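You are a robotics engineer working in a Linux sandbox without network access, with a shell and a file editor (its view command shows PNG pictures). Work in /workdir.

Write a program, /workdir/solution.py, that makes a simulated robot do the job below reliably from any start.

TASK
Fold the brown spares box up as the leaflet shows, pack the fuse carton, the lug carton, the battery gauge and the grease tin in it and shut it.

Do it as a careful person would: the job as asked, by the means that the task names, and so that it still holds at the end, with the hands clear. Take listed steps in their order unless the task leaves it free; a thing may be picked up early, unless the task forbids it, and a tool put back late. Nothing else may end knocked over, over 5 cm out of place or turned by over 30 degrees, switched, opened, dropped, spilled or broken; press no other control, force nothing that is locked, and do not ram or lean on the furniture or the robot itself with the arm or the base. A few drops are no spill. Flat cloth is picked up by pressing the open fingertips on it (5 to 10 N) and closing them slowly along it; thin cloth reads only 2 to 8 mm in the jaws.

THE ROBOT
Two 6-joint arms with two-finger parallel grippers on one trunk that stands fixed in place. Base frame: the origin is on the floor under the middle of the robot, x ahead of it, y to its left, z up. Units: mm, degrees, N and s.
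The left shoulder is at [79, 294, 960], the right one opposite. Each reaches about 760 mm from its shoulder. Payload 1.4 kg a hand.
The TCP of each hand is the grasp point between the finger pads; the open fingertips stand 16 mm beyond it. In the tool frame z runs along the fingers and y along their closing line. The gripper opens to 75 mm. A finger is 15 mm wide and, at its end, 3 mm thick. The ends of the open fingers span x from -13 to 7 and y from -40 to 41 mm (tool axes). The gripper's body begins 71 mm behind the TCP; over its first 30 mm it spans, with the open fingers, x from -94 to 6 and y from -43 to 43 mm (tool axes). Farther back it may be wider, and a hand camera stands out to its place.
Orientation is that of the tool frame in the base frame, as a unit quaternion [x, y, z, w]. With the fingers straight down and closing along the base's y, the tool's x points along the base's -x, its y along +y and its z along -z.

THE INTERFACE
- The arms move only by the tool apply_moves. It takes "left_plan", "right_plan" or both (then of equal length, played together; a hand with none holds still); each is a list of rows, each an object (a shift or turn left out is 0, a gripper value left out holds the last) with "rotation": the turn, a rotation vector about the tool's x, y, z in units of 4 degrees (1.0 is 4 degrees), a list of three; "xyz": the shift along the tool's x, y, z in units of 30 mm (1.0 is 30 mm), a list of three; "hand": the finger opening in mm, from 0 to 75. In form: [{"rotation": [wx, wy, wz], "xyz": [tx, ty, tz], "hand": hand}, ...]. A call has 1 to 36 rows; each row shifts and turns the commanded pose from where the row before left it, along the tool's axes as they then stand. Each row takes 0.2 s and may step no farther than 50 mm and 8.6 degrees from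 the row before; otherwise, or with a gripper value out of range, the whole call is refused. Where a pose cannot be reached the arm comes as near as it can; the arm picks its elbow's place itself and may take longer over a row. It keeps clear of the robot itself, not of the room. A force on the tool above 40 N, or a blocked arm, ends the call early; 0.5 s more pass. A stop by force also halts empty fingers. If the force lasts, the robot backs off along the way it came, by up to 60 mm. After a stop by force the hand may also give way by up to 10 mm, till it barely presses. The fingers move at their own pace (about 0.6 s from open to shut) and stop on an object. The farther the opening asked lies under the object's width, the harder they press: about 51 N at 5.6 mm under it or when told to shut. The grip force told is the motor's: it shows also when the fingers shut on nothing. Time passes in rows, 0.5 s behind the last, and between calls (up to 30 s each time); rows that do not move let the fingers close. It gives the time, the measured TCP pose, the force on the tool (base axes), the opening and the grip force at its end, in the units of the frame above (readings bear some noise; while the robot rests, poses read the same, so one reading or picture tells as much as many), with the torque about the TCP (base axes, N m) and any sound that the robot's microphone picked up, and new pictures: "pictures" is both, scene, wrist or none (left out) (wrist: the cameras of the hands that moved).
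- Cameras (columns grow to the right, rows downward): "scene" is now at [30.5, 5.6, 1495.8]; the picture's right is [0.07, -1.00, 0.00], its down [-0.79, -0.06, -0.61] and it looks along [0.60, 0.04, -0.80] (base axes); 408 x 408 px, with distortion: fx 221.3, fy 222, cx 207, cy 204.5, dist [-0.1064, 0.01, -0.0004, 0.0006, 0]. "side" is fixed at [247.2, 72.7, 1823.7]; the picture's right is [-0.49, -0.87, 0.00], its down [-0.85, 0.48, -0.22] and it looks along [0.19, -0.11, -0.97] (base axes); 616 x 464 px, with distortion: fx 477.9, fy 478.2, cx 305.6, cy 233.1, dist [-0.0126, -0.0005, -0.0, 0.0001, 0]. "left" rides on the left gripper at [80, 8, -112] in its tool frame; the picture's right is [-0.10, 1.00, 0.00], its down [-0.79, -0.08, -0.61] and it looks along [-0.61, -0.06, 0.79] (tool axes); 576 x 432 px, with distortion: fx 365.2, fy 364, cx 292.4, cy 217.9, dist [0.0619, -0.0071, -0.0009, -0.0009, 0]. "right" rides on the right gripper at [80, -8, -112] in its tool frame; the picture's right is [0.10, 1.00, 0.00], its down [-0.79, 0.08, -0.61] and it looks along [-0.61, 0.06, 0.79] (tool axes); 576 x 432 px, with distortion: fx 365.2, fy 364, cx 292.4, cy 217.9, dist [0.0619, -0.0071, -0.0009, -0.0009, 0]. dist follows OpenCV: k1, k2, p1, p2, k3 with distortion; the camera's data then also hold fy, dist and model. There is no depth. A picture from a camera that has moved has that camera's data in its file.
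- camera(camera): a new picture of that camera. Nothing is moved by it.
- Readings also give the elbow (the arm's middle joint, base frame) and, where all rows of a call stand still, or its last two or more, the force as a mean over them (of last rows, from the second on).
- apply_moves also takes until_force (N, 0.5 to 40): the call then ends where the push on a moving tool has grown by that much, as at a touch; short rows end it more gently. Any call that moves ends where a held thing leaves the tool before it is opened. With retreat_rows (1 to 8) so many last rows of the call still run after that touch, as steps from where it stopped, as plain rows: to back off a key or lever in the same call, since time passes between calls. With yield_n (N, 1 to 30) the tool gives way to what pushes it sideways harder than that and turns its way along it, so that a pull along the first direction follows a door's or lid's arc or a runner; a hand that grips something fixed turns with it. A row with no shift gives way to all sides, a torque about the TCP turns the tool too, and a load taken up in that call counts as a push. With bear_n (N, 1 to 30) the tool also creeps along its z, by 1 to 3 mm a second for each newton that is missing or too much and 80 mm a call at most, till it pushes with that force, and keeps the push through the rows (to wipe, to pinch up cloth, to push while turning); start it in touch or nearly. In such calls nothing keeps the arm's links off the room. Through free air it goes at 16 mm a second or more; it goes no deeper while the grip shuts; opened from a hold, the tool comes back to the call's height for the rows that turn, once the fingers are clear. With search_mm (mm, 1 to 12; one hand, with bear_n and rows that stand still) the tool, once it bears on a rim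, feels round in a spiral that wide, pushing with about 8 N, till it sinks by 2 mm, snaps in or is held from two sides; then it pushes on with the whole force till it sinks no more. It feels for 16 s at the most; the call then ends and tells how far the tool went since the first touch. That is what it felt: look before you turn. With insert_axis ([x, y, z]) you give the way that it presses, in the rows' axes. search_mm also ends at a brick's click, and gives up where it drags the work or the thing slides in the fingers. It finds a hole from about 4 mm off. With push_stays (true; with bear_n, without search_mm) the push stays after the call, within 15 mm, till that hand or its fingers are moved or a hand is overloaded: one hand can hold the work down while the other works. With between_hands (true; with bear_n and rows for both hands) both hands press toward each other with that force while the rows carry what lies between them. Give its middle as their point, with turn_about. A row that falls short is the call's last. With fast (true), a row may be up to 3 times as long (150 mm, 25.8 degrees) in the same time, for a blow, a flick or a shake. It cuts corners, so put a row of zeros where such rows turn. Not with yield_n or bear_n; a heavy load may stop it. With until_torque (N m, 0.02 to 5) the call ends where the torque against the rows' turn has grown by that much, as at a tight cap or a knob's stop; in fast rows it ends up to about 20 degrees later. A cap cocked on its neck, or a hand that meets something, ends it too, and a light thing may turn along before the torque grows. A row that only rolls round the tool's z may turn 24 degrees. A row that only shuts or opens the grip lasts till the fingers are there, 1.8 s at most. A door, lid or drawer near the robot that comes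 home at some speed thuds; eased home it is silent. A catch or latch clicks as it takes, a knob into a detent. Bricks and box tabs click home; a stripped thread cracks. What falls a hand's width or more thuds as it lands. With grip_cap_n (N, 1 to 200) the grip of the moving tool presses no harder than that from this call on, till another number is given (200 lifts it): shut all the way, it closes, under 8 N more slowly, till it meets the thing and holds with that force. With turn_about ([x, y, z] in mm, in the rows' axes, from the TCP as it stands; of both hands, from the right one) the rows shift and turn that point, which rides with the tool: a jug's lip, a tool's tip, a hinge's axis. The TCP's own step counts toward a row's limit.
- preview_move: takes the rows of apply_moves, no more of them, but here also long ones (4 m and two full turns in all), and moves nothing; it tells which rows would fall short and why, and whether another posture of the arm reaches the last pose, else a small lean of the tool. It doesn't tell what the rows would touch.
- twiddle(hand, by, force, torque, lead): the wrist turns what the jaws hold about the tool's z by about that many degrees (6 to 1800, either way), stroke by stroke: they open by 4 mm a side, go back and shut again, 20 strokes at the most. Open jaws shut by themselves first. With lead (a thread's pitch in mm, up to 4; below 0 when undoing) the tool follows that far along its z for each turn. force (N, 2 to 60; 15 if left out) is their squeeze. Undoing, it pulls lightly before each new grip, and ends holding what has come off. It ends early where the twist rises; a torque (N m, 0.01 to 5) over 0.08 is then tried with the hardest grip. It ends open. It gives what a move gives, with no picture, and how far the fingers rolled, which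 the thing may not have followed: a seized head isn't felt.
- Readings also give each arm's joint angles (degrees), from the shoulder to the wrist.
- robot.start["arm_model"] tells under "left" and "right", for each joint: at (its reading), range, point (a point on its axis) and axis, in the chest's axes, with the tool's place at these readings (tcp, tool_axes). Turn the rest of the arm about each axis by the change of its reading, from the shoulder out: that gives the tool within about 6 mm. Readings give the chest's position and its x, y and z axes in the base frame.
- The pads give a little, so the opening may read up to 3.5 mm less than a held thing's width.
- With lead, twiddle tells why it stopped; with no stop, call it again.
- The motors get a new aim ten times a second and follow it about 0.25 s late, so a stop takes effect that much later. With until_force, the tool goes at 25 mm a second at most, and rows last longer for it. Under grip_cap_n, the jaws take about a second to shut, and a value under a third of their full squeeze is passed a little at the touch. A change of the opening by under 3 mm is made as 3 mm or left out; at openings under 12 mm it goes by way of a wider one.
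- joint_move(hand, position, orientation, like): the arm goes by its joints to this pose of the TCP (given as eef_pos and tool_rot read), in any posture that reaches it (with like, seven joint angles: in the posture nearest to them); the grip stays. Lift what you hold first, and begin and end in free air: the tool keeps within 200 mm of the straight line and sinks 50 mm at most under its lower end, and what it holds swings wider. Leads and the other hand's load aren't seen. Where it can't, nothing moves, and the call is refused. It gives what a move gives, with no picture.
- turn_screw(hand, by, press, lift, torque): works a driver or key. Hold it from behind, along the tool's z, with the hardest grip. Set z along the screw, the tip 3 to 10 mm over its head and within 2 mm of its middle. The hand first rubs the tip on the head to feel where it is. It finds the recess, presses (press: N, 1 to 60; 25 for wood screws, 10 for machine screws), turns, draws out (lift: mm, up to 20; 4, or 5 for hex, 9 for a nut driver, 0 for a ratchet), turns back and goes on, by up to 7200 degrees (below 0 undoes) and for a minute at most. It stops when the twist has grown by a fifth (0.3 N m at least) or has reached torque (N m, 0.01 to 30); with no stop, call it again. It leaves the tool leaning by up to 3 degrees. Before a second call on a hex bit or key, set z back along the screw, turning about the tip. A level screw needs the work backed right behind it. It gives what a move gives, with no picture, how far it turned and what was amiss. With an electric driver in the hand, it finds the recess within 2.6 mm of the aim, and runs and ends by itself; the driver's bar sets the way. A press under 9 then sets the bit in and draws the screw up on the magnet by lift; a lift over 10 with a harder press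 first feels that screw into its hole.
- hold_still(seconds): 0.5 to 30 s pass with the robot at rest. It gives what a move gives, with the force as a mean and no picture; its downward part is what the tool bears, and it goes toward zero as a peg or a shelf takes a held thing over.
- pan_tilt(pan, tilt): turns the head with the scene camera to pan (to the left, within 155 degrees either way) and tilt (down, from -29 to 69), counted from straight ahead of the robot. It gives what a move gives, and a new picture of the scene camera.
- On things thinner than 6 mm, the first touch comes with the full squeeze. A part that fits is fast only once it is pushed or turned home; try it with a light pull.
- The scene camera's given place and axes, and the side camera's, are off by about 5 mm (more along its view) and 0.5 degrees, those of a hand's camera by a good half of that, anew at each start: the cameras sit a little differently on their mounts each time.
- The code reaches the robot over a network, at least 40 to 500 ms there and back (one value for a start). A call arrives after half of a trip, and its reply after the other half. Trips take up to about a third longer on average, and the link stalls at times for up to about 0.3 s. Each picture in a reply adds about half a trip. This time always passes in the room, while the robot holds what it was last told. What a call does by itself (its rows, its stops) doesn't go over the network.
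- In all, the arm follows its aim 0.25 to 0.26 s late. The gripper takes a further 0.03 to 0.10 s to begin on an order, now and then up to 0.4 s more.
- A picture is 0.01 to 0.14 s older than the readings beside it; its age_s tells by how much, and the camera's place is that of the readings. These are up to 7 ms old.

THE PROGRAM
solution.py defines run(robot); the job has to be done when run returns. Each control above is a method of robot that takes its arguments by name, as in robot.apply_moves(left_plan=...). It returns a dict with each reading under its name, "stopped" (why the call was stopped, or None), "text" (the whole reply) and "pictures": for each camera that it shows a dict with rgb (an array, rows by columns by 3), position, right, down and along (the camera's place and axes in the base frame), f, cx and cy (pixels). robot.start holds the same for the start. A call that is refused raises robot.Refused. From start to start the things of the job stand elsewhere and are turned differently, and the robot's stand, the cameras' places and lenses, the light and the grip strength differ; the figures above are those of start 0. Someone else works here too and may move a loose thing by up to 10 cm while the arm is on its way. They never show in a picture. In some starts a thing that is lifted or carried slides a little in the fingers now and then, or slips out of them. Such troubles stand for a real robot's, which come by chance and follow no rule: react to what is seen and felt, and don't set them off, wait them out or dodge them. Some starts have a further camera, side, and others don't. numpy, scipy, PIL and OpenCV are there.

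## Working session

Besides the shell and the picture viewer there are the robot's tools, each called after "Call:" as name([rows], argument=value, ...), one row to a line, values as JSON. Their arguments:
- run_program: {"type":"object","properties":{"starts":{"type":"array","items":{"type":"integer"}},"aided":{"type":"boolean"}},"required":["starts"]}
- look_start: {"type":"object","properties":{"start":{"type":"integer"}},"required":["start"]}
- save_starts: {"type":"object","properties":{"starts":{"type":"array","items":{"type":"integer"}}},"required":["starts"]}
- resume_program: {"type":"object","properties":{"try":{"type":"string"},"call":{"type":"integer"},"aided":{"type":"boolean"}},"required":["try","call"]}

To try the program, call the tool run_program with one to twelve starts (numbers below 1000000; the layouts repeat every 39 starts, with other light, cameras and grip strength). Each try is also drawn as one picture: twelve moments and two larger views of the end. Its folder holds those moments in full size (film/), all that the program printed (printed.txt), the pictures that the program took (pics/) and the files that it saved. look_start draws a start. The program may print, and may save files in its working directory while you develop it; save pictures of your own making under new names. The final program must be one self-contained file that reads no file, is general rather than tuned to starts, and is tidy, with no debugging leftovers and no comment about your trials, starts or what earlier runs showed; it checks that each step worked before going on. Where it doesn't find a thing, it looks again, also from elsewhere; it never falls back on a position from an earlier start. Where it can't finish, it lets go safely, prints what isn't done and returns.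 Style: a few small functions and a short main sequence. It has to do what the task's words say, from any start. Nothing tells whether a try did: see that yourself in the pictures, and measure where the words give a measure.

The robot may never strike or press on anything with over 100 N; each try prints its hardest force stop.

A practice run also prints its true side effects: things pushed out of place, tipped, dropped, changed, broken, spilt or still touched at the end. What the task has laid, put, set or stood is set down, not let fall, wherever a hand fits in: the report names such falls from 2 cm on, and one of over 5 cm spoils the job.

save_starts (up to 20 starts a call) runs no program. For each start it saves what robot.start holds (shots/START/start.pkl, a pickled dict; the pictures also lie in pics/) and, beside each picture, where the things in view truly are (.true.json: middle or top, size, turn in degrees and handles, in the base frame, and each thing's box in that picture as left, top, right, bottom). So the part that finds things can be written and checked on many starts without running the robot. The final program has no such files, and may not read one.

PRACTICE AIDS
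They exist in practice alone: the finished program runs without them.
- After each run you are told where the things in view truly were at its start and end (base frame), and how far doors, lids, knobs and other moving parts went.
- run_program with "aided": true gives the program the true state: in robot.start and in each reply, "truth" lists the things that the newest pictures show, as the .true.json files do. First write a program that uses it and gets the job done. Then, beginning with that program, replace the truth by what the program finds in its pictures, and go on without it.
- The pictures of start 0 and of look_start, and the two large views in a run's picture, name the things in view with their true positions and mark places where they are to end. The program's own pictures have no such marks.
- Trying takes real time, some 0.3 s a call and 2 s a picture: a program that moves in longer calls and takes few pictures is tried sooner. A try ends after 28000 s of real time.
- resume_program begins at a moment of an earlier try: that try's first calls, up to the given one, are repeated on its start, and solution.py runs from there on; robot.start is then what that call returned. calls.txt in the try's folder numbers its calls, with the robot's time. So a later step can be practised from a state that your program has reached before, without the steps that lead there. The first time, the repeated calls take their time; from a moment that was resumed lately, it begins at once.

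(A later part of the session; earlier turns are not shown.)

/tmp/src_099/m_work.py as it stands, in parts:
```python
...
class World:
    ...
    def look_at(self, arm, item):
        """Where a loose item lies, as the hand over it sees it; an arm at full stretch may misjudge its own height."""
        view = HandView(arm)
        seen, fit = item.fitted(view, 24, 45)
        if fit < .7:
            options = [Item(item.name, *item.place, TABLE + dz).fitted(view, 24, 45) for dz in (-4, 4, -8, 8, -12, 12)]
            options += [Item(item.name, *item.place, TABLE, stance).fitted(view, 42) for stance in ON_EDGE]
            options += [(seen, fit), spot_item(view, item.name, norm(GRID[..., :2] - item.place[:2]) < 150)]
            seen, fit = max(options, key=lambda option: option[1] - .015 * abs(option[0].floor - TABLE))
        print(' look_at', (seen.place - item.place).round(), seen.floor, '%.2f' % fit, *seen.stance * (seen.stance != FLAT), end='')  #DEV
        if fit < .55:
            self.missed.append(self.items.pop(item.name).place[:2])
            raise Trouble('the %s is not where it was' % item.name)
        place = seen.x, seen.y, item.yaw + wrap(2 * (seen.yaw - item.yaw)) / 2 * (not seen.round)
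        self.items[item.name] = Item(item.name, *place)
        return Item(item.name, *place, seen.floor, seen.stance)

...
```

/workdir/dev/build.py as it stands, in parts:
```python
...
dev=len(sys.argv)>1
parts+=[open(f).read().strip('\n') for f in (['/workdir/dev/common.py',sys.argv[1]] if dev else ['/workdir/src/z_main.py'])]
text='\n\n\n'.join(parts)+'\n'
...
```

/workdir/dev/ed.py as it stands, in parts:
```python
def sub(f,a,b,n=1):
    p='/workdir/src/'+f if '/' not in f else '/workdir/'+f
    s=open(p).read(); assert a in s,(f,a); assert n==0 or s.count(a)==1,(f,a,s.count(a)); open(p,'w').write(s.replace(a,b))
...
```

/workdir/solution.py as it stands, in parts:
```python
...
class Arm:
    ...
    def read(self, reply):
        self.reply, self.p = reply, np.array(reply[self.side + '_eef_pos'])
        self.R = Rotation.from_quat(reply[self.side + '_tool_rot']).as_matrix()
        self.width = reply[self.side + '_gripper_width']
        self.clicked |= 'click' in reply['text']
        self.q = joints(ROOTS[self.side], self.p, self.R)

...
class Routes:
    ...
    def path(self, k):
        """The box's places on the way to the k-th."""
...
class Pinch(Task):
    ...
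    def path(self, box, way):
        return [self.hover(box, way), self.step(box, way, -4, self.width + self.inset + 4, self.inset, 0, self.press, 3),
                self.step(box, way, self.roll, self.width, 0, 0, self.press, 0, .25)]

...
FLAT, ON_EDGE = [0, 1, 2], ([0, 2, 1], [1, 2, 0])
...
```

```bash
cd /workdir && python3 - <<'EOF'
import sys; sys.path.insert(0,'/workdir/dev')
from ed import *
sub('m_work.py',"        if fit < .55:\n","        if fit < (.55 if seen.stance == FLAT else .48):\n")
EOF
python3 dev/build.py && python3 dev/lint.py; python3 -c "
import ast;ast.parse(open('/workdir/solution.py').read())"; cp solution.py /tmp/sol_103.py; rm -rf /tmp/src_103; cp -r src /tmp/src_103; wc solution.py; diff /tmp/sol_099.py solution.py
```

```text
undefined []
unused ['run']
attrs set()
long []
  2349  14944 113509 solution.py
1917c1917
<     """Tip an item that stands on its edge to the side where there is more room."""
---
>     """Tip an item that stands on its edge to the side where there is more room; the finger rises as it pushes."""
1919,1920c1919,1920
<     step = item.grasp(ways[grasp_rooms(world, item, ways)[world.arms.index(arm)].argmax()], 75, item.size[2] - 18)
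<     pushes = np.outer((55, -55), step.R[:, 1])
---
>     step = item.grasp(ways[grasp_rooms(world, item, ways)[world.arms.index(arm)].argmax()], 75, item.size[2] - 31)
>     pushes = np.outer((62, -62), step.R[:, 1])
1922,1923c1922,1923
<     travel(world, arm, step.but(50 * EZ))
<     arm.go(step, step.but(push), step.but(push + 50 * EZ), pace=6)
---
>     travel(world, arm, step.but(60 * EZ))
>     arm.go(step, step.but(.3 * push), step.but(push + 22 * EZ), step.but(push + 60 * EZ), pace=6)
1943a1944,1945
>             check_grip(arm, item, way, 9)
>             arm.taken = world.items.pop(name), way
1946d1947
<             arm.taken = world.items.pop(name), way
1951,1952c1952,1953
< def check_grip(arm, item, way):
<     if abs(arm.width + 1 - item.width(way[0])) > 5:
---
> def check_grip(arm, item, way, leeway=5):
>     if abs(arm.width + 1 - item.width(way[0])) > leeway:
1974c1975
<     check_grip(arm, item, way)
---
>     check_grip(arm, item, way, 30)
2014c2015
<         """Whether the item lies in the box: at its place, or where no hand can get at it."""
---
>         """Whether the item lies in the box: at its place, or where no hand can see it or get at it."""
2018c2019,2020
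<         return (abs(place) < (85, 62)).all() and (near or self.awkward(item, ENOUGH))
---
>         hidden = sum(norm(item.place[:2] - missed) < 15 for missed in self.world.missed) > 1
>         return (abs(place) < (85, 62)).all() and (near or hidden or self.awkward(item, ENOUGH))
2042,2044c2044
<         if fit > .42 and self.holds_already(seen):
<             world.packed.add(self.name)
<         elif fit > .42:
---
>         if fit > .75 and not self.holds_already(seen):
2045a2046,2047
>         else:
>             world.packed.add(self.name)
2054a2057,2061
> def draw_near(world, item, grip):
>     tow(world, grip)
>     world.missed.append(world.items.pop(item.name).place[:2])
> 
> 
2061c2068
<     return grip and partial(tow, world, grip)
---
>     return grip and partial(draw_near, world, item, grip)
2178c2185
<         if fit < .55:
---
>         if fit < (.55 if seen.stance == FLAT else .48):
```

Call:
run_program(starts=[121,122,123,124,125,126,127,128,129,130,131,132])

```text
start 121: the program ran to its end; ended at 2092 s after 887 calls; force stops 1, the hardest at 40 N; side effects: none; picture: runs/103_start121/film.png
truly, at the start (base frame, mm): brown spares box middle [499.0, 61.0, 741.0], turned -179.0 degrees; fuse carton middle [437.0, 458.0, 749.0], turned -142.0 degrees; brown spares box inside top [499.0, 59.0, 743.0], turned -179.0 degrees; lug carton middle [388.0, 312.0, 750.0], turned -87.0 degrees; battery gauge middle [380.0, -229.0, 750.0], turned -163.0 degrees; grease tin middle [493.0, -338.0, 749.0], turned 16.0 degrees; brown spares box right front ear middle [377.0, 162.0, 741.0], turned to -0.0 degrees (shut 90.0, open 0.0); brown spares box right back ear middle [380.0, -41.0, 741.0], turned to 0.0 degrees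 (shut 90.0, open 0.0); brown spares box right side middle [378.0, 60.0, 741.0], turned to 0.0 degrees (shut 90.0, open 0.0); brown spares box wall top middle [497.0, 189.0, 741.0], turned to -0.0 degrees (shut 90.0, open 0.0); brown spares box inner wall middle [497.0, 216.0, 741.0], turned to 0.0 degrees (shut 90.0, open 0.0); brown spares box right lid wing middle [391.0, -140.0, 741.0], turned to 0.0 degrees (shut 90.0, open 0.0); brown spares box front wall middle [498.0, 162.0, 741.0], turned to -0.0 degrees (shut 90.0, open 0.0); brown spares box back wall middle [500.0, -40.0, 741.0], turned to -0.0 degrees (shut 90.0, open 0.0); brown spares box lid middle [501.0, -135.0, 741.0], turned to 0.0 degrees (shut 90.0, open 0.0); brown spares box left front ear middle [618.0, 165.0, 741.0], turned to -0.0 degrees (shut 90.0, open 0.0)
truly, at the end (base frame, mm): brown spares box middle [427.0, 61.0, 741.0], turned 170.0 degrees; fuse carton middle [455.0, 20.0, 752.0], turned 80.0 degrees; lug carton middle [378.0, 32.0, 753.0], turned -100.0 degrees; battery gauge middle [469.0, 87.0, 753.0], turned -10.0 degrees; grease tin middle [397.0, 93.0, 752.0], turned 97.0 degrees; brown spares box right front ear middle [374.0, 145.0, 765.0], turned to 89.6 degrees (shut 90.0, open 0.0); brown spares box wall top middle [440.0, 134.0, 790.0], turned to 79.7 degrees (shut 90.0, open 0.0); brown spares box front wall middle [440.0, 137.0, 766.0], turned to 89.5 degrees (shut 90.0, open 0.0); brown spares box inner wall middle [439.0, 130.0, 767.0], turned to 99.5 degrees (shut 90.0, open 0.0); brown spares box lid flap middle [438.0, 126.0, 763.0], turned to 84.4 degrees (shut 90.0, open 0.0); brown spares box right side middle [332.0, 78.0, 766.0], turned to 91.0 degrees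 (shut 90.0, open 0.0); brown spares box right lid wing middle [335.0, 73.0, 768.0], turned to 89.3 degrees (shut 90.0, open 0.0); brown spares box left front ear middle [506.0, 122.0, 766.0], turned to 89.6 degrees (shut 90.0, open 0.0); brown spares box lid middle [425.0, 54.0, 786.0], turned to 95.0 degrees (shut 90.0, open 0.0)
truly, parts that move: brown spares box right front ear turns from 90 (shut) to 0 (open) degrees: -0 at the start, -53.2 to 154 on the way, 89.6 at the end; brown spares box right back ear turns from 90 (shut) to 0 (open) degrees: 0 at the start, -53.1 to 154.3 on the way, 89.7 at the end; brown spares box right side turns from 90 (shut) to 0 (open) degrees: 0 at the start, -0.2 to 153.1 on the way, 91 at the end; brown spares box wall top turns from 90 (shut) to 0 (open) degrees: -0 at the start, -0 to 98.2 on the way, 79.7 at the end; brown spares box inner wall turns from 90 (shut) to 0 (open) degrees: 0 at the start, -1.4 to 119.6 on the way, 99.5 at the end; brown spares box right lid wing turns from 90 (shut) to 0 (open) degrees: 0 at the start, 0 to 155.3 on the way, 89.3 at the end; brown spares box front wall turns from 90 (shut) to 0 (open) degrees: -0 at the start, -0.9 to 90.6 on the way, 89.5 at the end; brown spares box back wall turns from 90 (shut) to 0 (open) degrees: -0 at the start, -1.8 to 90.6 on the way, 87.5 at the end
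Trying again: a move was cut short: stopped in row 2 (left hand): the force on the tool passed its limit at 40 N (the readings are from after the stop); the commanded pose is now the measured one
The box is folded, packed and shut.

start 122: the program ran to its end; ended at 1893 s after 772 calls; force stops 0; side effects: none; picture: runs/103_start122/film.png
truly, at the start (base frame, mm): brown spares box middle [367.0, -42.0, 741.0], turned 169.0 degrees; fuse carton middle [310.0, 313.0, 749.0], turned -57.0 degrees; brown spares box inside top [367.0, -43.0, 743.0], turned 169.0 degrees; lug carton middle [483.0, 388.0, 750.0], turned -91.0 degrees; battery gauge middle [499.0, -364.0, 750.0], turned -20.0 degrees; grease tin middle [405.0, -412.0, 749.0], turned -101.0 degrees; brown spares box lid middle [330.0, -234.0, 741.0], turned to -0.0 degrees (shut 90.0, open 0.0); brown spares box back wall middle [348.0, -140.0, 741.0], turned to -0.0 degrees (shut 90.0, open 0.0); brown spares box right front ear middle [268.0, 82.0, 741.0], turned to -0.0 degrees (shut 90.0, open 0.0); brown spares box wall top middle [391.0, 84.0, 741.0], turned to -0.0 degrees (shut 90.0, open 0.0); brown spares box inner wall middle [396.0, 111.0, 741.0], turned to -0.0 degrees (shut 90.0, open 0.0); brown spares box front wall middle [386.0, 57.0, 741.0], turned to -0.0 degrees (shut 90.0, open 0.0); brown spares box left lid wing middle [437.0, -258.0, 741.0], turned to 0.0 degrees (shut 90.0, open 0.0); brown spares box left back ear middle [466.0, -163.0, 741.0], turned to 0.0 degrees (shut 90.0, open 0.0); brown spares box right lid wing middle [221.0, -216.0, 741.0], turned to 0.0 degrees (shut 90.0, open 0.0); brown spares box lid flap middle [312.0, -324.0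, 741.0], turned to 0.0 degrees (shut 90.0, open 0.0)
truly, at the end (base frame, mm): brown spares box middle [337.0, -84.0, 741.0], turned -4.0 degrees; fuse carton middle [300.0, -57.0, 752.0], turned -94.0 degrees; brown spares box inside top [337.0, -83.0, 743.0], turned -4.0 degrees; lug carton middle [375.0, -51.0, 753.0], turned -95.0 degrees; battery gauge middle [299.0, -113.0, 753.0], turned -4.0 degrees; grease tin middle [371.0, -109.0, 752.0], turned -15.0 degrees; brown spares box wall top middle [332.0, -157.0, 790.0], turned to 81.5 degrees (shut 90.0, open 0.0); brown spares box front wall middle [331.0, -161.0, 766.0], turned to 89.5 degrees (shut 90.0, open 0.0); brown spares box inner wall middle [332.0, -154.0, 767.0], turned to 98.5 degrees (shut 90.0, open 0.0); brown spares box right front ear middle [399.0, -162.0, 766.0], turned to 89.6 degrees (shut 90.0, open 0.0); brown spares box lid flap middle [332.0, -150.0, 763.0], turned to 83.7 degrees (shut 90.0, open 0.0); brown spares box left front ear middle [264.0, -153.0, 766.0], turned to 89.6 degrees (shut 90.0, open 0.0); brown spares box lid middle [337.0, -77.0, 786.0], turned to 94.9 degrees (shut 90.0, open 0.0); brown spares box right side middle [433.0, -91.0, 766.0], turned to 89.7 degrees (shut 90.0, open 0.0); brown spares box right lid wing middle [429.0, -86.0, 768.0], turned to 89.1 degrees (shut 90.0, open 0.0); brown spares box left side middle [240.0, -77.0, 766.0], turned to 89.7 degrees (shut 90.0, open 0.0)
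truly, parts that move: brown spares box lid turns from 90 (shut) to 0 (open) degrees: -0 at the start, -5.5 to 94.9 on the way, 94.9 at the end; brown spares box back wall turns from 90 (shut) to 0 (open) degrees: -0 at the start, -2.1 to 90.6 on the way, 87.7 at the end; brown spares box right front ear turns from 90 (shut) to 0 (open) degrees: -0 at the start, -45.2 to 154.7 on the way, 89.6 at the end; brown spares box wall top turns from 90 (shut) to 0 (open) degrees: -0 at the start, -0.1 to 97.8 on the way, 81.5 at the end; brown spares box inner wall turns from 90 (shut) to 0 (open) degrees: -0 at the start, -0.1 to 120.2 on the way, 98.5 at the end; brown spares box front wall turns from 90 (shut) to 0 (open) degrees: -0 at the start, -0.3 to 90.6 on the way, 89.5 at the end; brown spares box left lid wing turns from 90 (shut) to 0 (open) degrees: 0 at the start, 0 to 156.6 on the way, 92.1 at the end; brown spares box left back ear turns from 90 (shut) to 0 (open) degrees: 0 at the start, -46.9 to 154.1 on the way, 91.1 at the end
Trying again: the fuse carton is not in the fingers
The box is folded, packed and shut.

start 123: the program ran to its end; ended at 2155 s after 799 calls; force stops 0; side effects: none; picture: runs/103_start123/film.png
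truly, at the start (base frame, mm): brown spares box middle [370.0, 4.0, 741.0], turned -14.0 degrees; fuse carton middle [219.0, 288.0, 749.0], turned 50.0 degrees; brown spares box inside top [370.0, 6.0, 743.0], turned -14.0 degrees; lug carton middle [345.0, 387.0, 750.0], turned 42.0 degrees; battery gauge middle [235.0, -315.0, 750.0], turned 54.0 degrees; grease tin middle [404.0, -262.0, 749.0], turned 175.0 degrees; brown spares box lid middle [418.0, 195.0, 741.0], turned to 0.0 degrees (shut 90.0, open 0.0); brown spares box back wall middle [394.0, 102.0, 741.0], turned to -0.0 degrees (shut 90.0, open 0.0); brown spares box left lid wing middle [311.0, 224.0, 741.0], turned to 0.0 degrees (shut 90.0, open 0.0); brown spares box left back ear middle [277.0, 131.0, 741.0], turned to 0.0 degrees (shut 90.0, open 0.0); brown spares box left front ear middle [228.0, -66.0, 741.0], turned to -0.0 degrees (shut 90.0, open 0.0); brown spares box lid flap middle [440.0, 283.0, 741.0], turned to 0.0 degrees (shut 90.0, open 0.0); brown spares box front wall middle [345.0, -94.0, 741.0], turned to -0.0 degrees (shut 90.0, open 0.0); brown spares box wall top middle [339.0, -120.0, 741.0], turned to -0.0 degrees (shut 90.0, open 0.0); brown spares box left side middle [253.0, 33.0, 741.0], turned to 0.0 degrees (shut 90.0, open 0.0); brown spares box inner wall middle [332.0, -146.0, 741.0], turned to 0.0 degrees (shut 90.0, open 0.0)
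truly, at the end (base frame, mm): brown spares box middle [429.0, 34.0, 741.0], turned 14.0 degrees; fuse carton middle [382.0, 60.0, 752.0], turned -76.0 degrees; brown spares box inside top [428.0, 36.0, 743.0], turned 14.0 degrees; lug carton middle [455.0, 74.0, 753.0], turned -76.0 degrees; grease tin middle [473.0, 12.0, 752.0], turned -81.0 degrees; brown spares box back wall middle [410.0, 109.0, 766.0], turned to 87.5 degrees (shut 90.0, open 0.0); brown spares box left back ear middle [344.0, 88.0, 766.0], turned to 89.4 degrees (shut 90.0, open 0.0); brown spares box right back ear middle [478.0, 122.0, 765.0], turned to 89.4 degrees (shut 90.0, open 0.0); brown spares box left front ear middle [381.0, -54.0, 766.0], turned to 89.6 degrees (shut 90.0, open 0.0); brown spares box lid middle [427.0, 41.0, 786.0], turned to 95.1 degrees (shut 90.0, open 0.0); brown spares box wall top middle [446.0, -37.0, 790.0], turned to 81.6 degrees (shut 90.0, open 0.0)
truly, parts that move: brown spares box lid turns from 90 (shut) to 0 (open) degrees: 0 at the start, -0.6 to 95.1 on the way, 95.1 at the end; brown spares box back wall turns from 90 (shut) to 0 (open) degrees: -0 at the start, -5.1 to 90.5 on the way, 87.5 at the end; brown spares box left lid wing turns from 90 (shut) to 0 (open) degrees: 0 at the start, 0 to 155.3 on the way, 88.7 at the end; brown spares box left back ear turns from 90 (shut) to 0 (open) degrees: 0 at the start, -38.4 to 154.7 on the way, 89.4 at the end; brown spares box left front ear turns from 90 (shut) to 0 (open) degrees: -0 at the start, -37.9 to 153.1 on the way, 89.6 at the end; brown spares box lid flap turns from 90 (shut) to 0 (open) degrees: 0 at the start, 0 to 99.3 on the way, 83.8 at the end; brown spares box front wall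 turns from 90 (shut) to 0 (open) degrees: -0 at the start, -0.3 to 90.6 on the way, 89.5 at the end; brown spares box wall top turns from 90 (shut) to 0 (open) degrees: -0 at the start, -0 to 98 on the way, 81.6 at the end
Trying again: the lug carton is not in the fingers
The box is folded, packed and shut.

start 124: the program ran to its end; ended at 1776 s after 746 calls; force stops 0; side effects: none; picture: runs/103_start124/film.png
truly, at the start (base frame, mm): brown spares box middle [388.0, 128.0, 741.0], turned -153.0 degrees; fuse carton middle [267.0, 338.0, 749.0], turned -85.0 degrees; brown spares box inside top [388.0, 127.0, 743.0], turned -153.0 degrees; lug carton middle [358.0, 361.0, 750.0], turned -44.0 degrees; battery gauge middle [376.0, -373.0, 750.0], turned 95.0 degrees; grease tin middle [575.0, -277.0, 749.0], turned 144.0 degrees; brown spares box right lid wing middle [382.0, -99.0, 741.0], turned to 0.0 degrees (shut 90.0, open 0.0); brown spares box right back ear middle [327.0, -16.0, 741.0], turned to 0.0 degrees (shut 90.0, open 0.0); brown spares box lid middle [478.0, -46.0, 741.0], turned to 0.0 degrees (shut 90.0, open 0.0); brown spares box right front ear middle [233.0, 164.0, 741.0], turned to -0.0 degrees (shut 90.0, open 0.0); brown spares box back wall middle [434.0, 39.0, 741.0], turned to -0.0 degrees (shut 90.0, open 0.0); brown spares box right side middle [281.0, 73.0, 741.0], turned to 0.0 degrees (shut 90.0, open 0.0); brown spares box front wall middle [341.0, 218.0, 741.0], turned to -0.0 degrees (shut 90.0, open 0.0); brown spares box wall top middle [328.0, 242.0, 741.0], turned to -0.0 degrees (shut 90.0, open 0.0); brown spares box inner wall middle [316.0, 266.0, 741.0], turned to 0.0 degrees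 (shut 90.0, open 0.0); brown spares box lid flap middle [520.0, -126.0, 741.0], turned to 0.0 degrees (shut 90.0, open 0.0)
truly, at the end (base frame, mm): brown spares box middle [361.0, -44.0, 741.0], turned -6.0 degrees; fuse carton middle [323.0, -7.0, 752.0], turned -97.0 degrees; brown spares box inside top [361.0, -42.0, 743.0], turned -6.0 degrees; lug carton middle [397.0, -19.0, 753.0], turned -96.0 degrees; battery gauge middle [322.0, -67.0, 753.0], turned 174.0 degrees; grease tin middle [397.0, -77.0, 752.0], turned 137.0 degrees; brown spares box wall top middle [353.0, -117.0, 790.0], turned to 82.1 degrees (shut 90.0, open 0.0); brown spares box front wall middle [352.0, -121.0, 766.0], turned to 89.5 degrees (shut 90.0, open 0.0); brown spares box inner wall middle [353.0, -114.0, 767.0], turned to 97.4 degrees (shut 90.0, open 0.0); brown spares box right front ear middle [420.0, -125.0, 766.0], turned to 89.6 degrees (shut 90.0, open 0.0); brown spares box lid flap middle [354.0, -109.0, 763.0], turned to 84.1 degrees (shut 90.0, open 0.0); brown spares box left front ear middle [286.0, -110.0, 765.0], turned to 89.6 degrees (shut 90.0, open 0.0); brown spares box lid middle [362.0, -37.0, 786.0], turned to 95.0 degrees (shut 90.0, open 0.0); brown spares box left back ear middle [301.0, 37.0, 765.0], turned to 89.5 degrees (shut 90.0, open 0.0); brown spares box back wall middle [370.0, 33.0, 766.0], turned to 87.5 degrees (shut 90.0, open 0.0)
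truly, parts that move: brown spares box right lid wing turns from 90 (shut) to 0 (open) degrees: 0 at the start, 0 to 150.1 on the way, 89.1 at the end; brown spares box right back ear turns from 90 (shut) to 0 (open) degrees: 0 at the start, -48.8 to 155 on the way, 90.1 at the end; brown spares box lid turns from 90 (shut) to 0 (open) degrees: 0 at the start, -0.8 to 95 on the way, 95 at the end; brown spares box right front ear turns from 90 (shut) to 0 (open) degrees: -0 at the start, -48.4 to 154.5 on the way, 89.6 at the end; brown spares box back wall turns from 90 (shut) to 0 (open) degrees: -0 at the start, -1.9 to 90.5 on the way, 87.5 at the end; brown spares box right side turns from 90 (shut) to 0 (open) degrees: 0 at the start, 0 to 153.7 on the way, 89.7 at the end; brown spares box front wall turns from 90 (shut) to 0 (open) degrees: -0 at the start, -0.3 to 90.6 on the way, 89.5 at the end; brown spares box wall top turns from 90 (shut) to 0 (open) degrees: -0 at the start, -0 to 98 on the way, 82.1 at the end
The box is folded, packed and shut.

start 125: the program ran to its end; ended at 2512 s after 952 calls; force stops 0; side effects: none; picture: runs/103_start125/film.png
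truly, at the start (base frame, mm): brown spares box middle [422.0, 78.0, 741.0], turned -37.0 degrees; fuse carton middle [303.0, 544.0, 749.0], turned 173.0 degrees; brown spares box inside top [423.0, 79.0, 743.0], turned -37.0 degrees; lug carton middle [391.0, 525.0, 750.0], turned 90.0 degrees; battery gauge middle [343.0, -198.0, 750.0], turned -2.0 degrees; grease tin middle [547.0, -223.0, 749.0], turned -158.0 degrees; brown spares box left back ear middle [385.0, 230.0, 741.0], turned to 0.0 degrees (shut 90.0, open 0.0); brown spares box left side middle [325.0, 150.0, 741.0], turned to 0.0 degrees (shut 90.0, open 0.0); brown spares box inner wall middle [329.0, -47.0, 741.0], turned to 0.0 degrees (shut 90.0, open 0.0); brown spares box wall top middle [345.0, -25.0, 741.0], turned to -0.0 degrees (shut 90.0, open 0.0); brown spares box front wall middle [362.0, -3.0, 741.0], turned to -0.0 degrees (shut 90.0, open 0.0); brown spares box left lid wing middle [452.0, 304.0, 741.0], turned to 0.0 degrees (shut 90.0, open 0.0); brown spares box left front ear middle [264.0, 67.0, 741.0], turned to -0.0 degrees (shut 90.0, open 0.0); brown spares box back wall middle [482.0, 159.0, 741.0], turned to -0.0 degrees (shut 90.0, open 0.0); brown spares box right front ear middle [458.0, -76.0, 741.0], turned to -0.0 degrees (shut 90.0, open 0.0); brown spares box lid middle [539.0, 235.0, 741.0], turned to 0.0 degrees (shut 90.0, open 0.0)
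truly, at the end (base frame, mm): brown spares box middle [307.0, 68.0, 741.0], turned -156.0 degrees; fuse carton middle [351.0, 49.0, 752.0], turned 117.0 degrees; brown spares box inside top [307.0, 67.0, 743.0], turned -156.0 degrees; lug carton middle [283.0, 16.0, 753.0], turned -66.0 degrees; grease tin middle [261.0, 76.0, 752.0], turned -42.0 degrees; brown spares box left front ear middle [338.0, 163.0, 766.0], turned to 89.6 degrees (shut 90.0, open 0.0); brown spares box wall top middle [277.0, 136.0, 790.0], turned to 81.0 degrees (shut 90.0, open 0.0); brown spares box front wall middle [275.0, 139.0, 766.0], turned to 89.5 degrees (shut 90.0, open 0.0); brown spares box inner wall middle [278.0, 132.0, 767.0], turned to 98.1 degrees (shut 90.0, open 0.0); brown spares box lid flap middle [280.0, 128.0, 764.0], turned to 85.2 degrees (shut 90.0, open 0.0); brown spares box left side middle [395.0, 108.0, 766.0], turned to 89.6 degrees (shut 90.0, open 0.0); brown spares box left lid wing middle [393.0, 102.0, 768.0], turned to 88.3 degrees (shut 90.0, open 0.0); brown spares box lid middle [310.0, 62.0, 787.0], turned to 94.5 degrees (shut 90.0, open 0.0); brown spares box left back ear middle [400.0, 31.0, 766.0], turned to 90.8 degrees (shut 90.0, open 0.0)
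truly, parts that move: brown spares box left back ear turns from 90 (shut) to 0 (open) degrees: 0 at the start, -18.7 to 154.7 on the way, 90.8 at the end; brown spares box left side turns from 90 (shut) to 0 (open) degrees: 0 at the start, 0 to 142.9 on the way, 89.6 at the end; brown spares box inner wall turns from 90 (shut) to 0 (open) degrees: 0 at the start, -1.5 to 117.8 on the way, 98.1 at the end; brown spares box wall top turns from 90 (shut) to 0 (open) degrees: -0 at the start, -0 to 97.4 on the way, 81 at the end; brown spares box front wall turns from 90 (shut) to 0 (open) degrees: -0 at the start, -1 to 90.8 on the way, 89.5 at the end; brown spares box left lid wing turns from 90 (shut) to 0 (open) degrees: 0 at the start, 0 to 148 on the way, 88.3 at the end; brown spares box left front ear turns from 90 (shut) to 0 (open) degrees: -0 at the start, -18.7 to 154.5 on the way, 89.6 at the end; brown spares box back wall turns from 90 (shut) to 0 (open) degrees: -0 at the start, -1.8 to 90.5 on the way, 87.6 at the end
Trying again: the fuse carton could not be picked up
Trying again: the lug carton is not in the fingers
The box is folded, packed and shut.

start 126: the program ran to its end; ended at 2051 s after 853 calls; force stops 0; side effects: none; picture: runs/103_start126/film.png
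truly, at the start (base frame, mm): brown spares box middle [408.0, 29.0, 741.0], turned -13.0 degrees; fuse carton middle [533.0, 390.0, 749.0], turned -64.0 degrees; brown spares box inside top [409.0, 31.0, 743.0], turned -13.0 degrees; lug carton middle [343.0, 433.0, 750.0], turned -126.0 degrees; battery gauge middle [345.0, -242.0, 750.0], turned 178.0 degrees; grease tin middle [457.0, -271.0, 749.0], turned -176.0 degrees; brown spares box left front ear middle [268.0, -45.0, 741.0], turned to -0.0 degrees (shut 90.0, open 0.0); brown spares box left side middle [290.0, 55.0, 741.0], turned to 0.0 degrees (shut 90.0, open 0.0); brown spares box front wall middle [386.0, -69.0, 741.0], turned to -0.0 degrees (shut 90.0, open 0.0); brown spares box wall top middle [380.0, -96.0, 741.0], turned to -0.0 degrees (shut 90.0, open 0.0); brown spares box inner wall middle [375.0, -122.0, 741.0], turned to 0.0 degrees (shut 90.0, open 0.0); brown spares box left back ear middle [312.0, 153.0, 741.0], turned to 0.0 degrees (shut 90.0, open 0.0); brown spares box left lid wing middle [344.0, 247.0, 741.0], turned to 0.0 degrees (shut 90.0, open 0.0); brown spares box back wall middle [430.0, 127.0, 741.0], turned to -0.0 degrees (shut 90.0, open 0.0); brown spares box lid middle [451.0, 221.0, 741.0], turned to 0.0 degrees (shut 90.0, open 0.0); brown spares box right front ear middle [504.0, -97.0, 741.0], turned to -0.0 degrees (shut 90.0, open 0.0)
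truly, at the end (base frame, mm): brown spares box middle [406.0, 8.0, 741.0], turned 7.0 degrees; fuse carton middle [364.0, 29.0, 752.0], turned -83.0 degrees; brown spares box inside top [406.0, 9.0, 743.0], turned 7.0 degrees; lug carton middle [438.0, 48.0, 753.0], turned 97.0 degrees; battery gauge middle [377.0, -25.0, 753.0], turned 7.0 degrees; grease tin middle [449.0, -13.0, 752.0], turned -78.0 degrees; brown spares box back wall middle [396.0, 85.0, 766.0], turned to 87.5 degrees (shut 90.0, open 0.0); brown spares box wall top middle [416.0, -65.0, 790.0], turned to 80.7 degrees (shut 90.0, open 0.0); brown spares box left back ear middle [328.0, 72.0, 766.0], turned to 89.4 degrees (shut 90.0, open 0.0); brown spares box left front ear middle [349.0, -74.0, 766.0], turned to 89.6 degrees (shut 90.0, open 0.0); brown spares box right back ear middle [466.0, 89.0, 766.0], turned to 89.4 degrees (shut 90.0, open 0.0); brown spares box front wall middle [416.0, -69.0, 766.0], turned to 89.5 degrees (shut 90.0, open 0.0); brown spares box inner wall middle [415.0, -62.0, 767.0], turned to 98.4 degrees (shut 90.0, open 0.0); brown spares box lid flap middle [414.0, -57.0, 763.0], turned to 84.7 degrees (shut 90.0, open 0.0); brown spares box right front ear middle [482.0, -57.0, 766.0], turned to 89.6 degrees (shut 90.0, open 0.0)
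truly, parts that move: brown spares box left front ear turns from 90 (shut) to 0 (open) degrees: -0 at the start, -56.1 to 154.2 on the way, 89.6 at the end; brown spares box left side turns from 90 (shut) to 0 (open) degrees: 0 at the start, 0 to 156 on the way, 89.2 at the end; brown spares box front wall turns from 90 (shut) to 0 (open) degrees: -0 at the start, -1.1 to 90.6 on the way, 89.5 at the end; brown spares box wall top turns from 90 (shut) to 0 (open) degrees: -0 at the start, -0 to 98 on the way, 80.7 at the end; brown spares box inner wall turns from 90 (shut) to 0 (open) degrees: 0 at the start, -1.1 to 118.8 on the way, 98.4 at the end; brown spares box left back ear turns from 90 (shut) to 0 (open) degrees: 0 at the start, -56.4 to 153 on the way, 89.4 at the end; brown spares box left lid wing turns from 90 (shut) to 0 (open) degrees: 0 at the start, 0 to 156.9 on the way, 92.6 at the end; brown spares box back wall turns from 90 (shut) to 0 (open) degrees: -0 at the start, -1.6 to 90.5 on the way, 87.5 at the end
The box is folded, packed and shut.

start 127: the program ran to its end; ended at 1941 s after 768 calls; force stops 0; side effects: none; picture: runs/103_start127/film.png
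truly, at the start (base frame, mm): brown spares box middle [430.0, -117.0, 741.0], turned -11.0 degrees; fuse carton middle [434.0, 293.0, 749.0], turned -169.0 degrees; brown spares box inside top [431.0, -116.0, 743.0], turned -11.0 degrees; lug carton middle [615.0, 373.0, 750.0], turned -146.0 degrees; battery gauge middle [460.0, -381.0, 750.0], turned -79.0 degrees; grease tin middle [595.0, -325.0, 749.0], turned 30.0 degrees; brown spares box left lid wing middle [358.0, 99.0, 741.0], turned to 0.0 degrees (shut 90.0, open 0.0); brown spares box left back ear middle [330.0, 3.0, 741.0], turned to 0.0 degrees (shut 90.0, open 0.0); brown spares box lid middle [466.0, 76.0, 741.0], turned to 0.0 degrees (shut 90.0, open 0.0); brown spares box left front ear middle [293.0, -196.0, 741.0], turned to -0.0 degrees (shut 90.0, open 0.0); brown spares box left side middle [312.0, -95.0, 741.0], turned to 0.0 degrees (shut 90.0, open 0.0); brown spares box lid flap middle [483.0, 165.0, 741.0], turned to 0.0 degrees (shut 90.0, open 0.0); brown spares box back wall middle [449.0, -18.0, 741.0], turned to -0.0 degrees (shut 90.0, open 0.0); brown spares box front wall middle [412.0, -217.0, 741.0], turned to -0.0 degrees (shut 90.0, open 0.0); brown spares box wall top middle [407.0, -243.0, 741.0], turned to -0.0 degrees (shut 90.0, open 0.0); brown spares box inner wall middle [402.0, -270.0, 741.0], turned to 0.0 degrees (shut 90.0, open 0.0)
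truly, at the end (base frame, mm): brown spares box middle [418.0, 8.0, 741.0], turned 9.0 degrees; fuse carton middle [376.0, 35.0, 752.0], turned 98.0 degrees; brown spares box inside top [417.0, 10.0, 743.0], turned 9.0 degrees; lug carton middle [446.0, 45.0, 753.0], turned 99.0 degrees; brown spares box left front ear middle [362.0, -75.0, 766.0], turned to 89.6 degrees (shut 90.0, open 0.0); brown spares box back wall middle [406.0, 85.0, 766.0], turned to 87.6 degrees (shut 90.0, open 0.0); brown spares box wall top middle [429.0, -65.0, 790.0], turned to 80.5 degrees (shut 90.0, open 0.0); brown spares box left back ear middle [338.0, 69.0, 766.0], turned to 90.2 degrees (shut 90.0, open 0.0); brown spares box right back ear middle [475.0, 91.0, 765.0], turned to 89.6 degrees (shut 90.0, open 0.0); brown spares box front wall middle [430.0, -68.0, 766.0], turned to 89.5 degrees (shut 90.0, open 0.0); brown spares box inner wall middle [428.0, -61.0, 767.0], turned to 98.6 degrees (shut 90.0, open 0.0); brown spares box lid flap middle [428.0, -56.0, 763.0], turned to 84.7 degrees (shut 90.0, open 0.0)
truly, parts that move: brown spares box left lid wing turns from 90 (shut) to 0 (open) degrees: 0 at the start, 0 to 157 on the way, 89.9 at the end; brown spares box left back ear turns from 90 (shut) to 0 (open) degrees: 0 at the start, -52.6 to 153.3 on the way, 90.2 at the end; brown spares box lid turns from 90 (shut) to 0 (open) degrees: 0 at the start, -0.4 to 95 on the way, 95 at the end; brown spares box left front ear turns from 90 (shut) to 0 (open) degrees: -0 at the start, -52.2 to 154.6 on the way, 89.6 at the end; brown spares box left side turns from 90 (shut) to 0 (open) degrees: 0 at the start, 0 to 154.7 on the way, 89.3 at the end; brown spares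 box lid flap turns from 90 (shut) to 0 (open) degrees: 0 at the start, 0 to 119 on the way, 84.7 at the end; brown spares box back wall turns from 90 (shut) to 0 (open) degrees: -0 at the start, -2.5 to 90.5 on the way, 87.6 at the end; brown spares box front wall turns from 90 (shut) to 0 (open) degrees: -0 at the start, -0.2 to 90.6 on the way, 89.5 at the end
Trying again: the lug carton is not in the fingers
The box is folded, packed and shut.

start 128: the program ran to its end; ended at 1822 s after 722 calls; force stops 0; side effects: none; picture: runs/103_start128/film.png
truly, at the start (base frame, mm): brown spares box middle [385.0, 181.0, 741.0], turned -148.0 degrees; fuse carton middle [408.0, 466.0, 749.0], turned -50.0 degrees; brown spares box inside top [385.0, 180.0, 743.0], turned -148.0 degrees; lug carton middle [289.0, 441.0, 750.0], turned 53.0 degrees; battery gauge middle [357.0, -307.0, 750.0], turned -119.0 degrees; grease tin middle [282.0, -63.0, 749.0], turned 32.0 degrees; brown spares box wall top middle [316.0, 290.0, 741.0], turned to -0.0 degrees (shut 90.0, open 0.0); brown spares box inner wall middle [302.0, 312.0, 741.0], turned to 0.0 degrees (shut 90.0, open 0.0); brown spares box front wall middle [331.0, 266.0, 741.0], turned to -0.0 degrees (shut 90.0, open 0.0); brown spares box right back ear middle [336.0, 32.0, 741.0], turned to 0.0 degrees (shut 90.0, open 0.0); brown spares box left front ear middle [432.0, 332.0, 741.0], turned to -0.0 degrees (shut 90.0, open 0.0); brown spares box right lid wing middle [397.0, -46.0, 741.0], turned to 0.0 degrees (shut 90.0, open 0.0); brown spares box right side middle [282.0, 117.0, 741.0], turned to 0.0 degrees (shut 90.0, open 0.0); brown spares box right front ear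 middle [228.0, 204.0, 741.0], turned to -0.0 degrees (shut 90.0, open 0.0); brown spares box left side middle [487.0, 245.0, 741.0], turned to 0.0 degrees (shut 90.0, open 0.0); brown spares box back wall middle [438.0, 96.0, 741.0], turned to -0.0 degrees (shut 90.0, open 0.0)
truly, at the end (base frame, mm): brown spares box middle [458.0, 38.0, 741.0], turned 16.0 degrees; fuse carton middle [414.0, 60.0, 752.0], turned -74.0 degrees; lug carton middle [484.0, 81.0, 753.0], turned -74.0 degrees; battery gauge middle [433.0, 2.0, 753.0], turned 16.0 degrees; grease tin middle [499.0, 25.0, 752.0], turned -73.0 degrees; brown spares box back wall middle [437.0, 112.0, 766.0], turned to 87.7 degrees (shut 90.0, open 0.0); brown spares box left back ear middle [372.0, 89.0, 766.0], turned to 91.1 degrees (shut 90.0, open 0.0); brown spares box right back ear middle [505.0, 127.0, 765.0], turned to 90.4 degrees (shut 90.0, open 0.0); brown spares box left front ear middle [414.0, -51.0, 766.0], turned to 89.6 degrees (shut 90.0, open 0.0); brown spares box lid middle [457.0, 44.0, 786.0], turned to 94.9 degrees (shut 90.0, open 0.0)
truly, parts that move: brown spares box wall top turns from 90 (shut) to 0 (open) degrees: -0 at the start, -0 to 98 on the way, 82.3 at the end; brown spares box inner wall turns from 90 (shut) to 0 (open) degrees: 0 at the start, 0 to 117.6 on the way, 97.6 at the end; brown spares box front wall turns from 90 (shut) to 0 (open) degrees: -0 at the start, -0.2 to 90.6 on the way, 89.5 at the end; brown spares box right back ear turns from 90 (shut) to 0 (open) degrees: 0 at the start, -50.1 to 153.1 on the way, 90.4 at the end; brown spares box left front ear turns from 90 (shut) to 0 (open) degrees: -0 at the start, -55.6 to 155.4 on the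 way, 89.6 at the end; brown spares box right lid wing turns from 90 (shut) to 0 (open) degrees: 0 at the start, 0 to 157.5 on the way, 91.9 at the end; brown spares box right side turns from 90 (shut) to 0 (open) degrees: 0 at the start, 0 to 154 on the way, 90.3 at the end; brown spares box right front ear turns from 90 (shut) to 0 (open) degrees: -0 at the start, -49.7 to 154.5 on the way, 89.6 at the end
Trying again: the lug carton is not in the fingers
The box is folded, packed and shut.

start 129: the program ran to its end; ended at 2679 s after 1189 calls; force stops 2, the hardest at 40 N; side effects: none; picture: runs/103_start129/film.png
truly, at the start (base frame, mm): brown spares box middle [452.0, -10.0, 741.0], turned 160.0 degrees; fuse carton middle [320.0, 346.0, 749.0], turned -150.0 degrees; brown spares box inside top [451.0, -12.0, 743.0], turned 160.0 degrees; lug carton middle [531.0, 390.0, 750.0], turned 166.0 degrees; battery gauge middle [582.0, -325.0, 750.0], turned -118.0 degrees; grease tin middle [401.0, -422.0, 749.0], turned 86.0 degrees; brown spares box right front ear middle [373.0, 126.0, 741.0], turned to -0.0 degrees (shut 90.0, open 0.0); brown spares box right side middle [338.0, 30.0, 741.0], turned to 0.0 degrees (shut 90.0, open 0.0); brown spares box front wall middle [486.0, 85.0, 741.0], turned to -0.0 degrees (shut 90.0, open 0.0); brown spares box wall top middle [495.0, 110.0, 741.0], turned to -0.0 degrees (shut 90.0, open 0.0); brown spares box right back ear middle [305.0, -64.0, 741.0], turned to 0.0 degrees (shut 90.0, open 0.0); brown spares box inner wall middle [504.0, 136.0, 741.0], turned to 0.0 degrees (shut 90.0, open 0.0); brown spares box back wall middle [418.0, -105.0, 741.0], turned to -0.0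 degrees (shut 90.0, open 0.0); brown spares box lid flap middle [355.0, -281.0, 741.0], turned to 0.0 degrees (shut 90.0, open 0.0); brown spares box right lid wing middle [281.0, -161.0, 741.0], turned to 0.0 degrees (shut 90.0, open 0.0); brown spares box left front ear middle [600.0, 46.0, 741.0], turned to -0.0 degrees (shut 90.0, open 0.0)
truly, at the end (base frame, mm): brown spares box middle [433.0, 10.0, 741.0], turned 11.0 degrees; fuse carton middle [386.0, 33.0, 752.0], turned 101.0 degrees; brown spares box inside top [432.0, 11.0, 743.0], turned 11.0 degrees; lug carton middle [458.0, 50.0, 753.0], turned 102.0 degrees; battery gauge middle [402.0, -21.0, 753.0], turned 11.0 degrees; grease tin middle [475.0, -6.0, 752.0], turned -173.0 degrees; brown spares box back wall middle [417.0, 86.0, 766.0], turned to 87.6 degrees (shut 90.0, open 0.0); brown spares box left front ear middle [381.0, -76.0, 766.0], turned to 89.6 degrees (shut 90.0, open 0.0); brown spares box left back ear middle [350.0, 68.0, 766.0], turned to 89.4 degrees (shut 90.0, open 0.0); brown spares box wall top middle [447.0, -62.0, 790.0], turned to 80.1 degrees (shut 90.0, open 0.0); brown spares box right back ear middle [486.0, 96.0, 766.0], turned to 89.4 degrees (shut 90.0, open 0.0); brown spares box front wall middle [448.0, -66.0, 766.0], turned to 89.5 degrees (shut 90.0, open 0.0); brown spares box inner wall middle [446.0, -59.0, 767.0], turned to 99.0 degrees (shut 90.0, open 0.0); brown spares box lid flap middle [446.0, -54.0, 763.0], turned to 84.6 degrees (shut 90.0, open 0.0)
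truly, parts that move: brown spares box right front ear turns from 90 (shut) to 0 (open) degrees: -0 at the start, -50 to 155.2 on the way, 89.6 at the end; brown spares box right side turns from 90 (shut) to 0 (open) degrees: 0 at the start, 0 to 152.3 on the way, 89.8 at the end; brown spares box front wall turns from 90 (shut) to 0 (open) degrees: -0 at the start, -0.3 to 90.6 on the way, 89.5 at the end; brown spares box wall top turns from 90 (shut) to 0 (open) degrees: -0 at the start, -0.2 to 98.2 on the way, 80.1 at the end; brown spares box right back ear turns from 90 (shut) to 0 (open) degrees: 0 at the start, -49.9 to 154.4 on the way, 89.4 at the end; brown spares box inner wall turns from 90 (shut) to 0 (open) degrees: 0 at the start, -1.3 to 119.5 on the way, 99 at the end; brown spares box back wall turns from 90 (shut) to 0 (open) degrees: -0 at the start, -2.2 to 90.5 on the way, 87.6 at the end; brown spares box lid flap turns from 90 (shut) to 0 (open) degrees: 0 at the start, 0 to 102.3 on the way, 84.6 at the end
Trying again: a move was cut short: stopped in row 4 (right hand): the force on the tool passed its limit at 40 N (the readings are from after the stop); the commanded pose is now the measured one
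Trying again: a move was cut short: stopped in row 3 (right hand): the force on the tool passed its limit at 40 N (the readings are from after the stop); the commanded pose is now the measured one
The box is folded, packed and shut.

start 130: the program ran to its end; ended at 2011 s after 860 calls; force stops 0; side effects: none; picture: runs/103_start130/film.png
truly, at the start (base frame, mm): brown spares box middle [367.0, 98.0, 741.0], turned -157.0 degrees; fuse carton middle [277.0, 399.0, 749.0], turned 85.0 degrees; brown spares box inside top [367.0, 97.0, 743.0], turned -157.0 degrees; lug carton middle [536.0, 267.0, 750.0], turned -102.0 degrees; battery gauge middle [533.0, -243.0, 750.0], turned -172.0 degrees; grease tin middle [256.0, -155.0, 749.0], turned -76.0 degrees; brown spares box right back ear middle [294.0, -41.0, 741.0], turned to 0.0 degrees (shut 90.0, open 0.0); brown spares box wall top middle [317.0, 216.0, 741.0], turned to -0.0 degrees (shut 90.0, open 0.0); brown spares box front wall middle [328.0, 191.0, 741.0], turned to -0.0 degrees (shut 90.0, open 0.0); brown spares box inner wall middle [307.0, 241.0, 741.0], turned to 0.0 degrees (shut 90.0, open 0.0); brown spares box right side middle [255.0, 52.0, 741.0], turned to 0.0 degrees (shut 90.0, open 0.0); brown spares box right lid wing middle [342.0, -128.0, 741.0], turned to 0.0 degrees (shut 90.0, open 0.0); brown spares box left front ear middle [438.0, 239.0, 741.0], turned to -0.0 degrees (shut 90.0, open 0.0); brown spares box right front ear middle [216.0, 146.0, 741.0], turned to -0.0 degrees (shut 90.0, open 0.0); brown spares box back wall middle [405.0, 5.0, 741.0], turned to -0.0 degrees (shut 90.0, open 0.0); brown spares box left side middle [478.0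, 145.0, 741.0], turned to 0.0 degrees (shut 90.0, open 0.0)
truly, at the end (base frame, mm): brown spares box middle [391.0, -40.0, 741.0], turned 6.0 degrees; fuse carton middle [352.0, -9.0, 752.0], turned -83.0 degrees; brown spares box inside top [391.0, -38.0, 743.0], turned 6.0 degrees; lug carton middle [423.0, 1.0, 753.0], turned 97.0 degrees; battery gauge middle [359.0, -77.0, 753.0], turned -174.0 degrees; grease tin middle [429.0, -62.0, 752.0], turned 178.0 degrees; brown spares box wall top middle [399.0, -113.0, 790.0], turned to 81.3 degrees (shut 90.0, open 0.0); brown spares box left front ear middle [332.0, -120.0, 766.0], turned to 89.6 degrees (shut 90.0, open 0.0); brown spares box front wall middle [400.0, -116.0, 766.0], turned to 89.5 degrees (shut 90.0, open 0.0); brown spares box inner wall middle [399.0, -109.0, 767.0], turned to 98.7 degrees (shut 90.0, open 0.0); brown spares box lid flap middle [399.0, -105.0, 763.0], turned to 83.8 degrees (shut 90.0, open 0.0); brown spares box right front ear middle [466.0, -105.0, 766.0], turned to 89.6 degrees (shut 90.0, open 0.0); brown spares box left side middle [295.0, -50.0, 766.0], turned to 89.7 degrees (shut 90.0, open 0.0); brown spares box left lid wing middle [299.0, -45.0, 768.0], turned to 88.9 degrees (shut 90.0, open 0.0); brown spares box lid middle [391.0, -33.0, 786.0], turned to 94.9 degrees (shut 90.0, open 0.0); brown spares box back wall middle [383.0, 37.0, 766.0], turned to 87.7 degrees (shut 90.0, open 0.0)
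truly, parts that move: brown spares box right back ear turns from 90 (shut) to 0 (open) degrees: 0 at the start, -46.9 to 154.8 on the way, 90.2 at the end; brown spares box wall top turns from 90 (shut) to 0 (open) degrees: -0 at the start, -0 to 97.7 on the way, 81.3 at the end; brown spares box front wall turns from 90 (shut) to 0 (open) degrees: -0 at the start, -0.5 to 90.6 on the way, 89.5 at the end; brown spares box inner wall turns from 90 (shut) to 0 (open) degrees: 0 at the start, -0.9 to 119.4 on the way, 98.7 at the end; brown spares box right side turns from 90 (shut) to 0 (open) degrees: 0 at the start, 0 to 151.4 on the way, 89.8 at the end; brown spares box right lid wing turns from 90 (shut) to 0 (open) degrees: 0 at the start, 0 to 156.9 on the way, 89.5 at the end; brown spares box left front ear turns from 90 (shut) to 0 (open) degrees: -0 at the start, -49 to 154 on the way, 89.6 at the end; brown spares box right front ear turns from 90 (shut) to 0 (open) degrees: -0 at the start, -46.9 to 155.6 on the way, 89.6 at the end
Trying again: the grease tin is not in the fingers
The box is folded, packed and shut.

start 131: the program ran to its end; ended at 1858 s after 656 calls; force stops 0; side effects: none; picture: runs/103_start131/film.png
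truly, at the start (base frame, mm): brown spares box middle [404.0, 86.0, 741.0], turned 143.0 degrees; fuse carton middle [454.0, 372.0, 749.0], turned 44.0 degrees; brown spares box inside top [403.0, 85.0, 743.0], turned 143.0 degrees; lug carton middle [296.0, 426.0, 750.0], turned -36.0 degrees; battery gauge middle [245.0, -343.0, 750.0], turned 32.0 degrees; grease tin middle [630.0, -173.0, 749.0], turned 119.0 degrees; brown spares box lid middle [285.0, -70.0, 741.0], turned to 0.0 degrees (shut 90.0, open 0.0); brown spares box right side middle [308.0, 159.0, 741.0], turned to 0.0 degrees (shut 90.0, open 0.0); brown spares box right front ear middle [370.0, 241.0, 741.0], turned to -0.0 degrees (shut 90.0, open 0.0); brown spares box right lid wing middle [195.0, -6.0, 741.0], turned to 0.0 degrees (shut 90.0, open 0.0); brown spares box lid flap middle [230.0, -143.0, 741.0], turned to 0.0 degrees (shut 90.0, open 0.0); brown spares box back wall middle [343.0, 6.0, 741.0], turned to -0.0 degrees (shut 90.0, open 0.0); brown spares box front wall middle [465.0, 166.0, 741.0], turned to -0.0 degrees (shut 90.0, open 0.0); brown spares box left lid wing middle [371.0, -139.0, 741.0], turned to 0.0 degrees (shut 90.0, open 0.0); brown spares box right back ear middle [247.0, 79.0, 741.0], turned to 0.0 degrees (shut 90.0, open 0.0); brown spares box wall top middle [482.0, 188.0, 741.0], turned to -0.0 degrees (shut 90.0, open 0.0)
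truly, at the end (base frame, mm): brown spares box middle [369.0, -53.0, 741.0], turned 3.0 degrees; fuse carton middle [329.0, -21.0, 752.0], turned -87.0 degrees; brown spares box inside top [369.0, -51.0, 743.0], turned 3.0 degrees; lug carton middle [403.0, -19.0, 753.0], turned -87.0 degrees; battery gauge middle [333.0, -81.0, 753.0], turned 5.0 degrees; grease tin middle [406.0, -89.0, 752.0], turned -151.0 degrees; brown spares box wall top middle [372.0, -126.0, 790.0], turned to 81.3 degrees (shut 90.0, open 0.0); brown spares box left front ear middle [305.0, -129.0, 765.0], turned to 89.6 degrees (shut 90.0, open 0.0); brown spares box front wall middle [372.0, -130.0, 766.0], turned to 89.5 degrees (shut 90.0, open 0.0); brown spares box inner wall middle [372.0, -123.0, 767.0], turned to 98.6 degrees (shut 90.0, open 0.0); brown spares box lid flap middle [372.0, -118.0, 763.0], turned to 83.7 degrees (shut 90.0, open 0.0); brown spares box lid middle [368.0, -46.0, 786.0], turned to 95.0 degrees (shut 90.0, open 0.0); brown spares box left side middle [272.0, -57.0, 766.0], turned to 90.2 degrees (shut 90.0, open 0.0); brown spares box left lid wing middle [277.0, -52.0, 768.0], turned to 92.6 degrees (shut 90.0, open 0.0)
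truly, parts that move: brown spares box lid turns from 90 (shut) to 0 (open) degrees: 0 at the start, -1.3 to 95 on the way, 95 at the end; brown spares box right side turns from 90 (shut) to 0 (open) degrees: 0 at the start, 0 to 152.9 on the way, 89.7 at the end; brown spares box right front ear turns from 90 (shut) to 0 (open) degrees: -0 at the start, -45.6 to 154.5 on the way, 89.6 at the end; brown spares box right lid wing turns from 90 (shut) to 0 (open) degrees: 0 at the start, 0 to 150 on the way, 89.6 at the end; brown spares box lid flap turns from 90 (shut) to 0 (open) degrees: 0 at the start, 0 to 112.3 on the way, 83.7 at the end; brown spares box back wall turns from 90 (shut) to 0 (open) degrees: -0 at the start, -1.2 to 90.6 on the way, 87.6 at the end; brown spares box front wall turns from 90 (shut) to 0 (open) degrees: -0 at the start, -0.2 to 90.6 on the way, 89.5 at the end; brown spares box left lid wing turns from 90 (shut) to 0 (open) degrees: 0 at the start, 0 to 156.8 on the way, 92.6 at the end
The box is folded, packed and shut.

start 132: the program ran to its end; ended at 2017 s after 734 calls; force stops 0; side effects: none; picture: runs/103_start132/film.png
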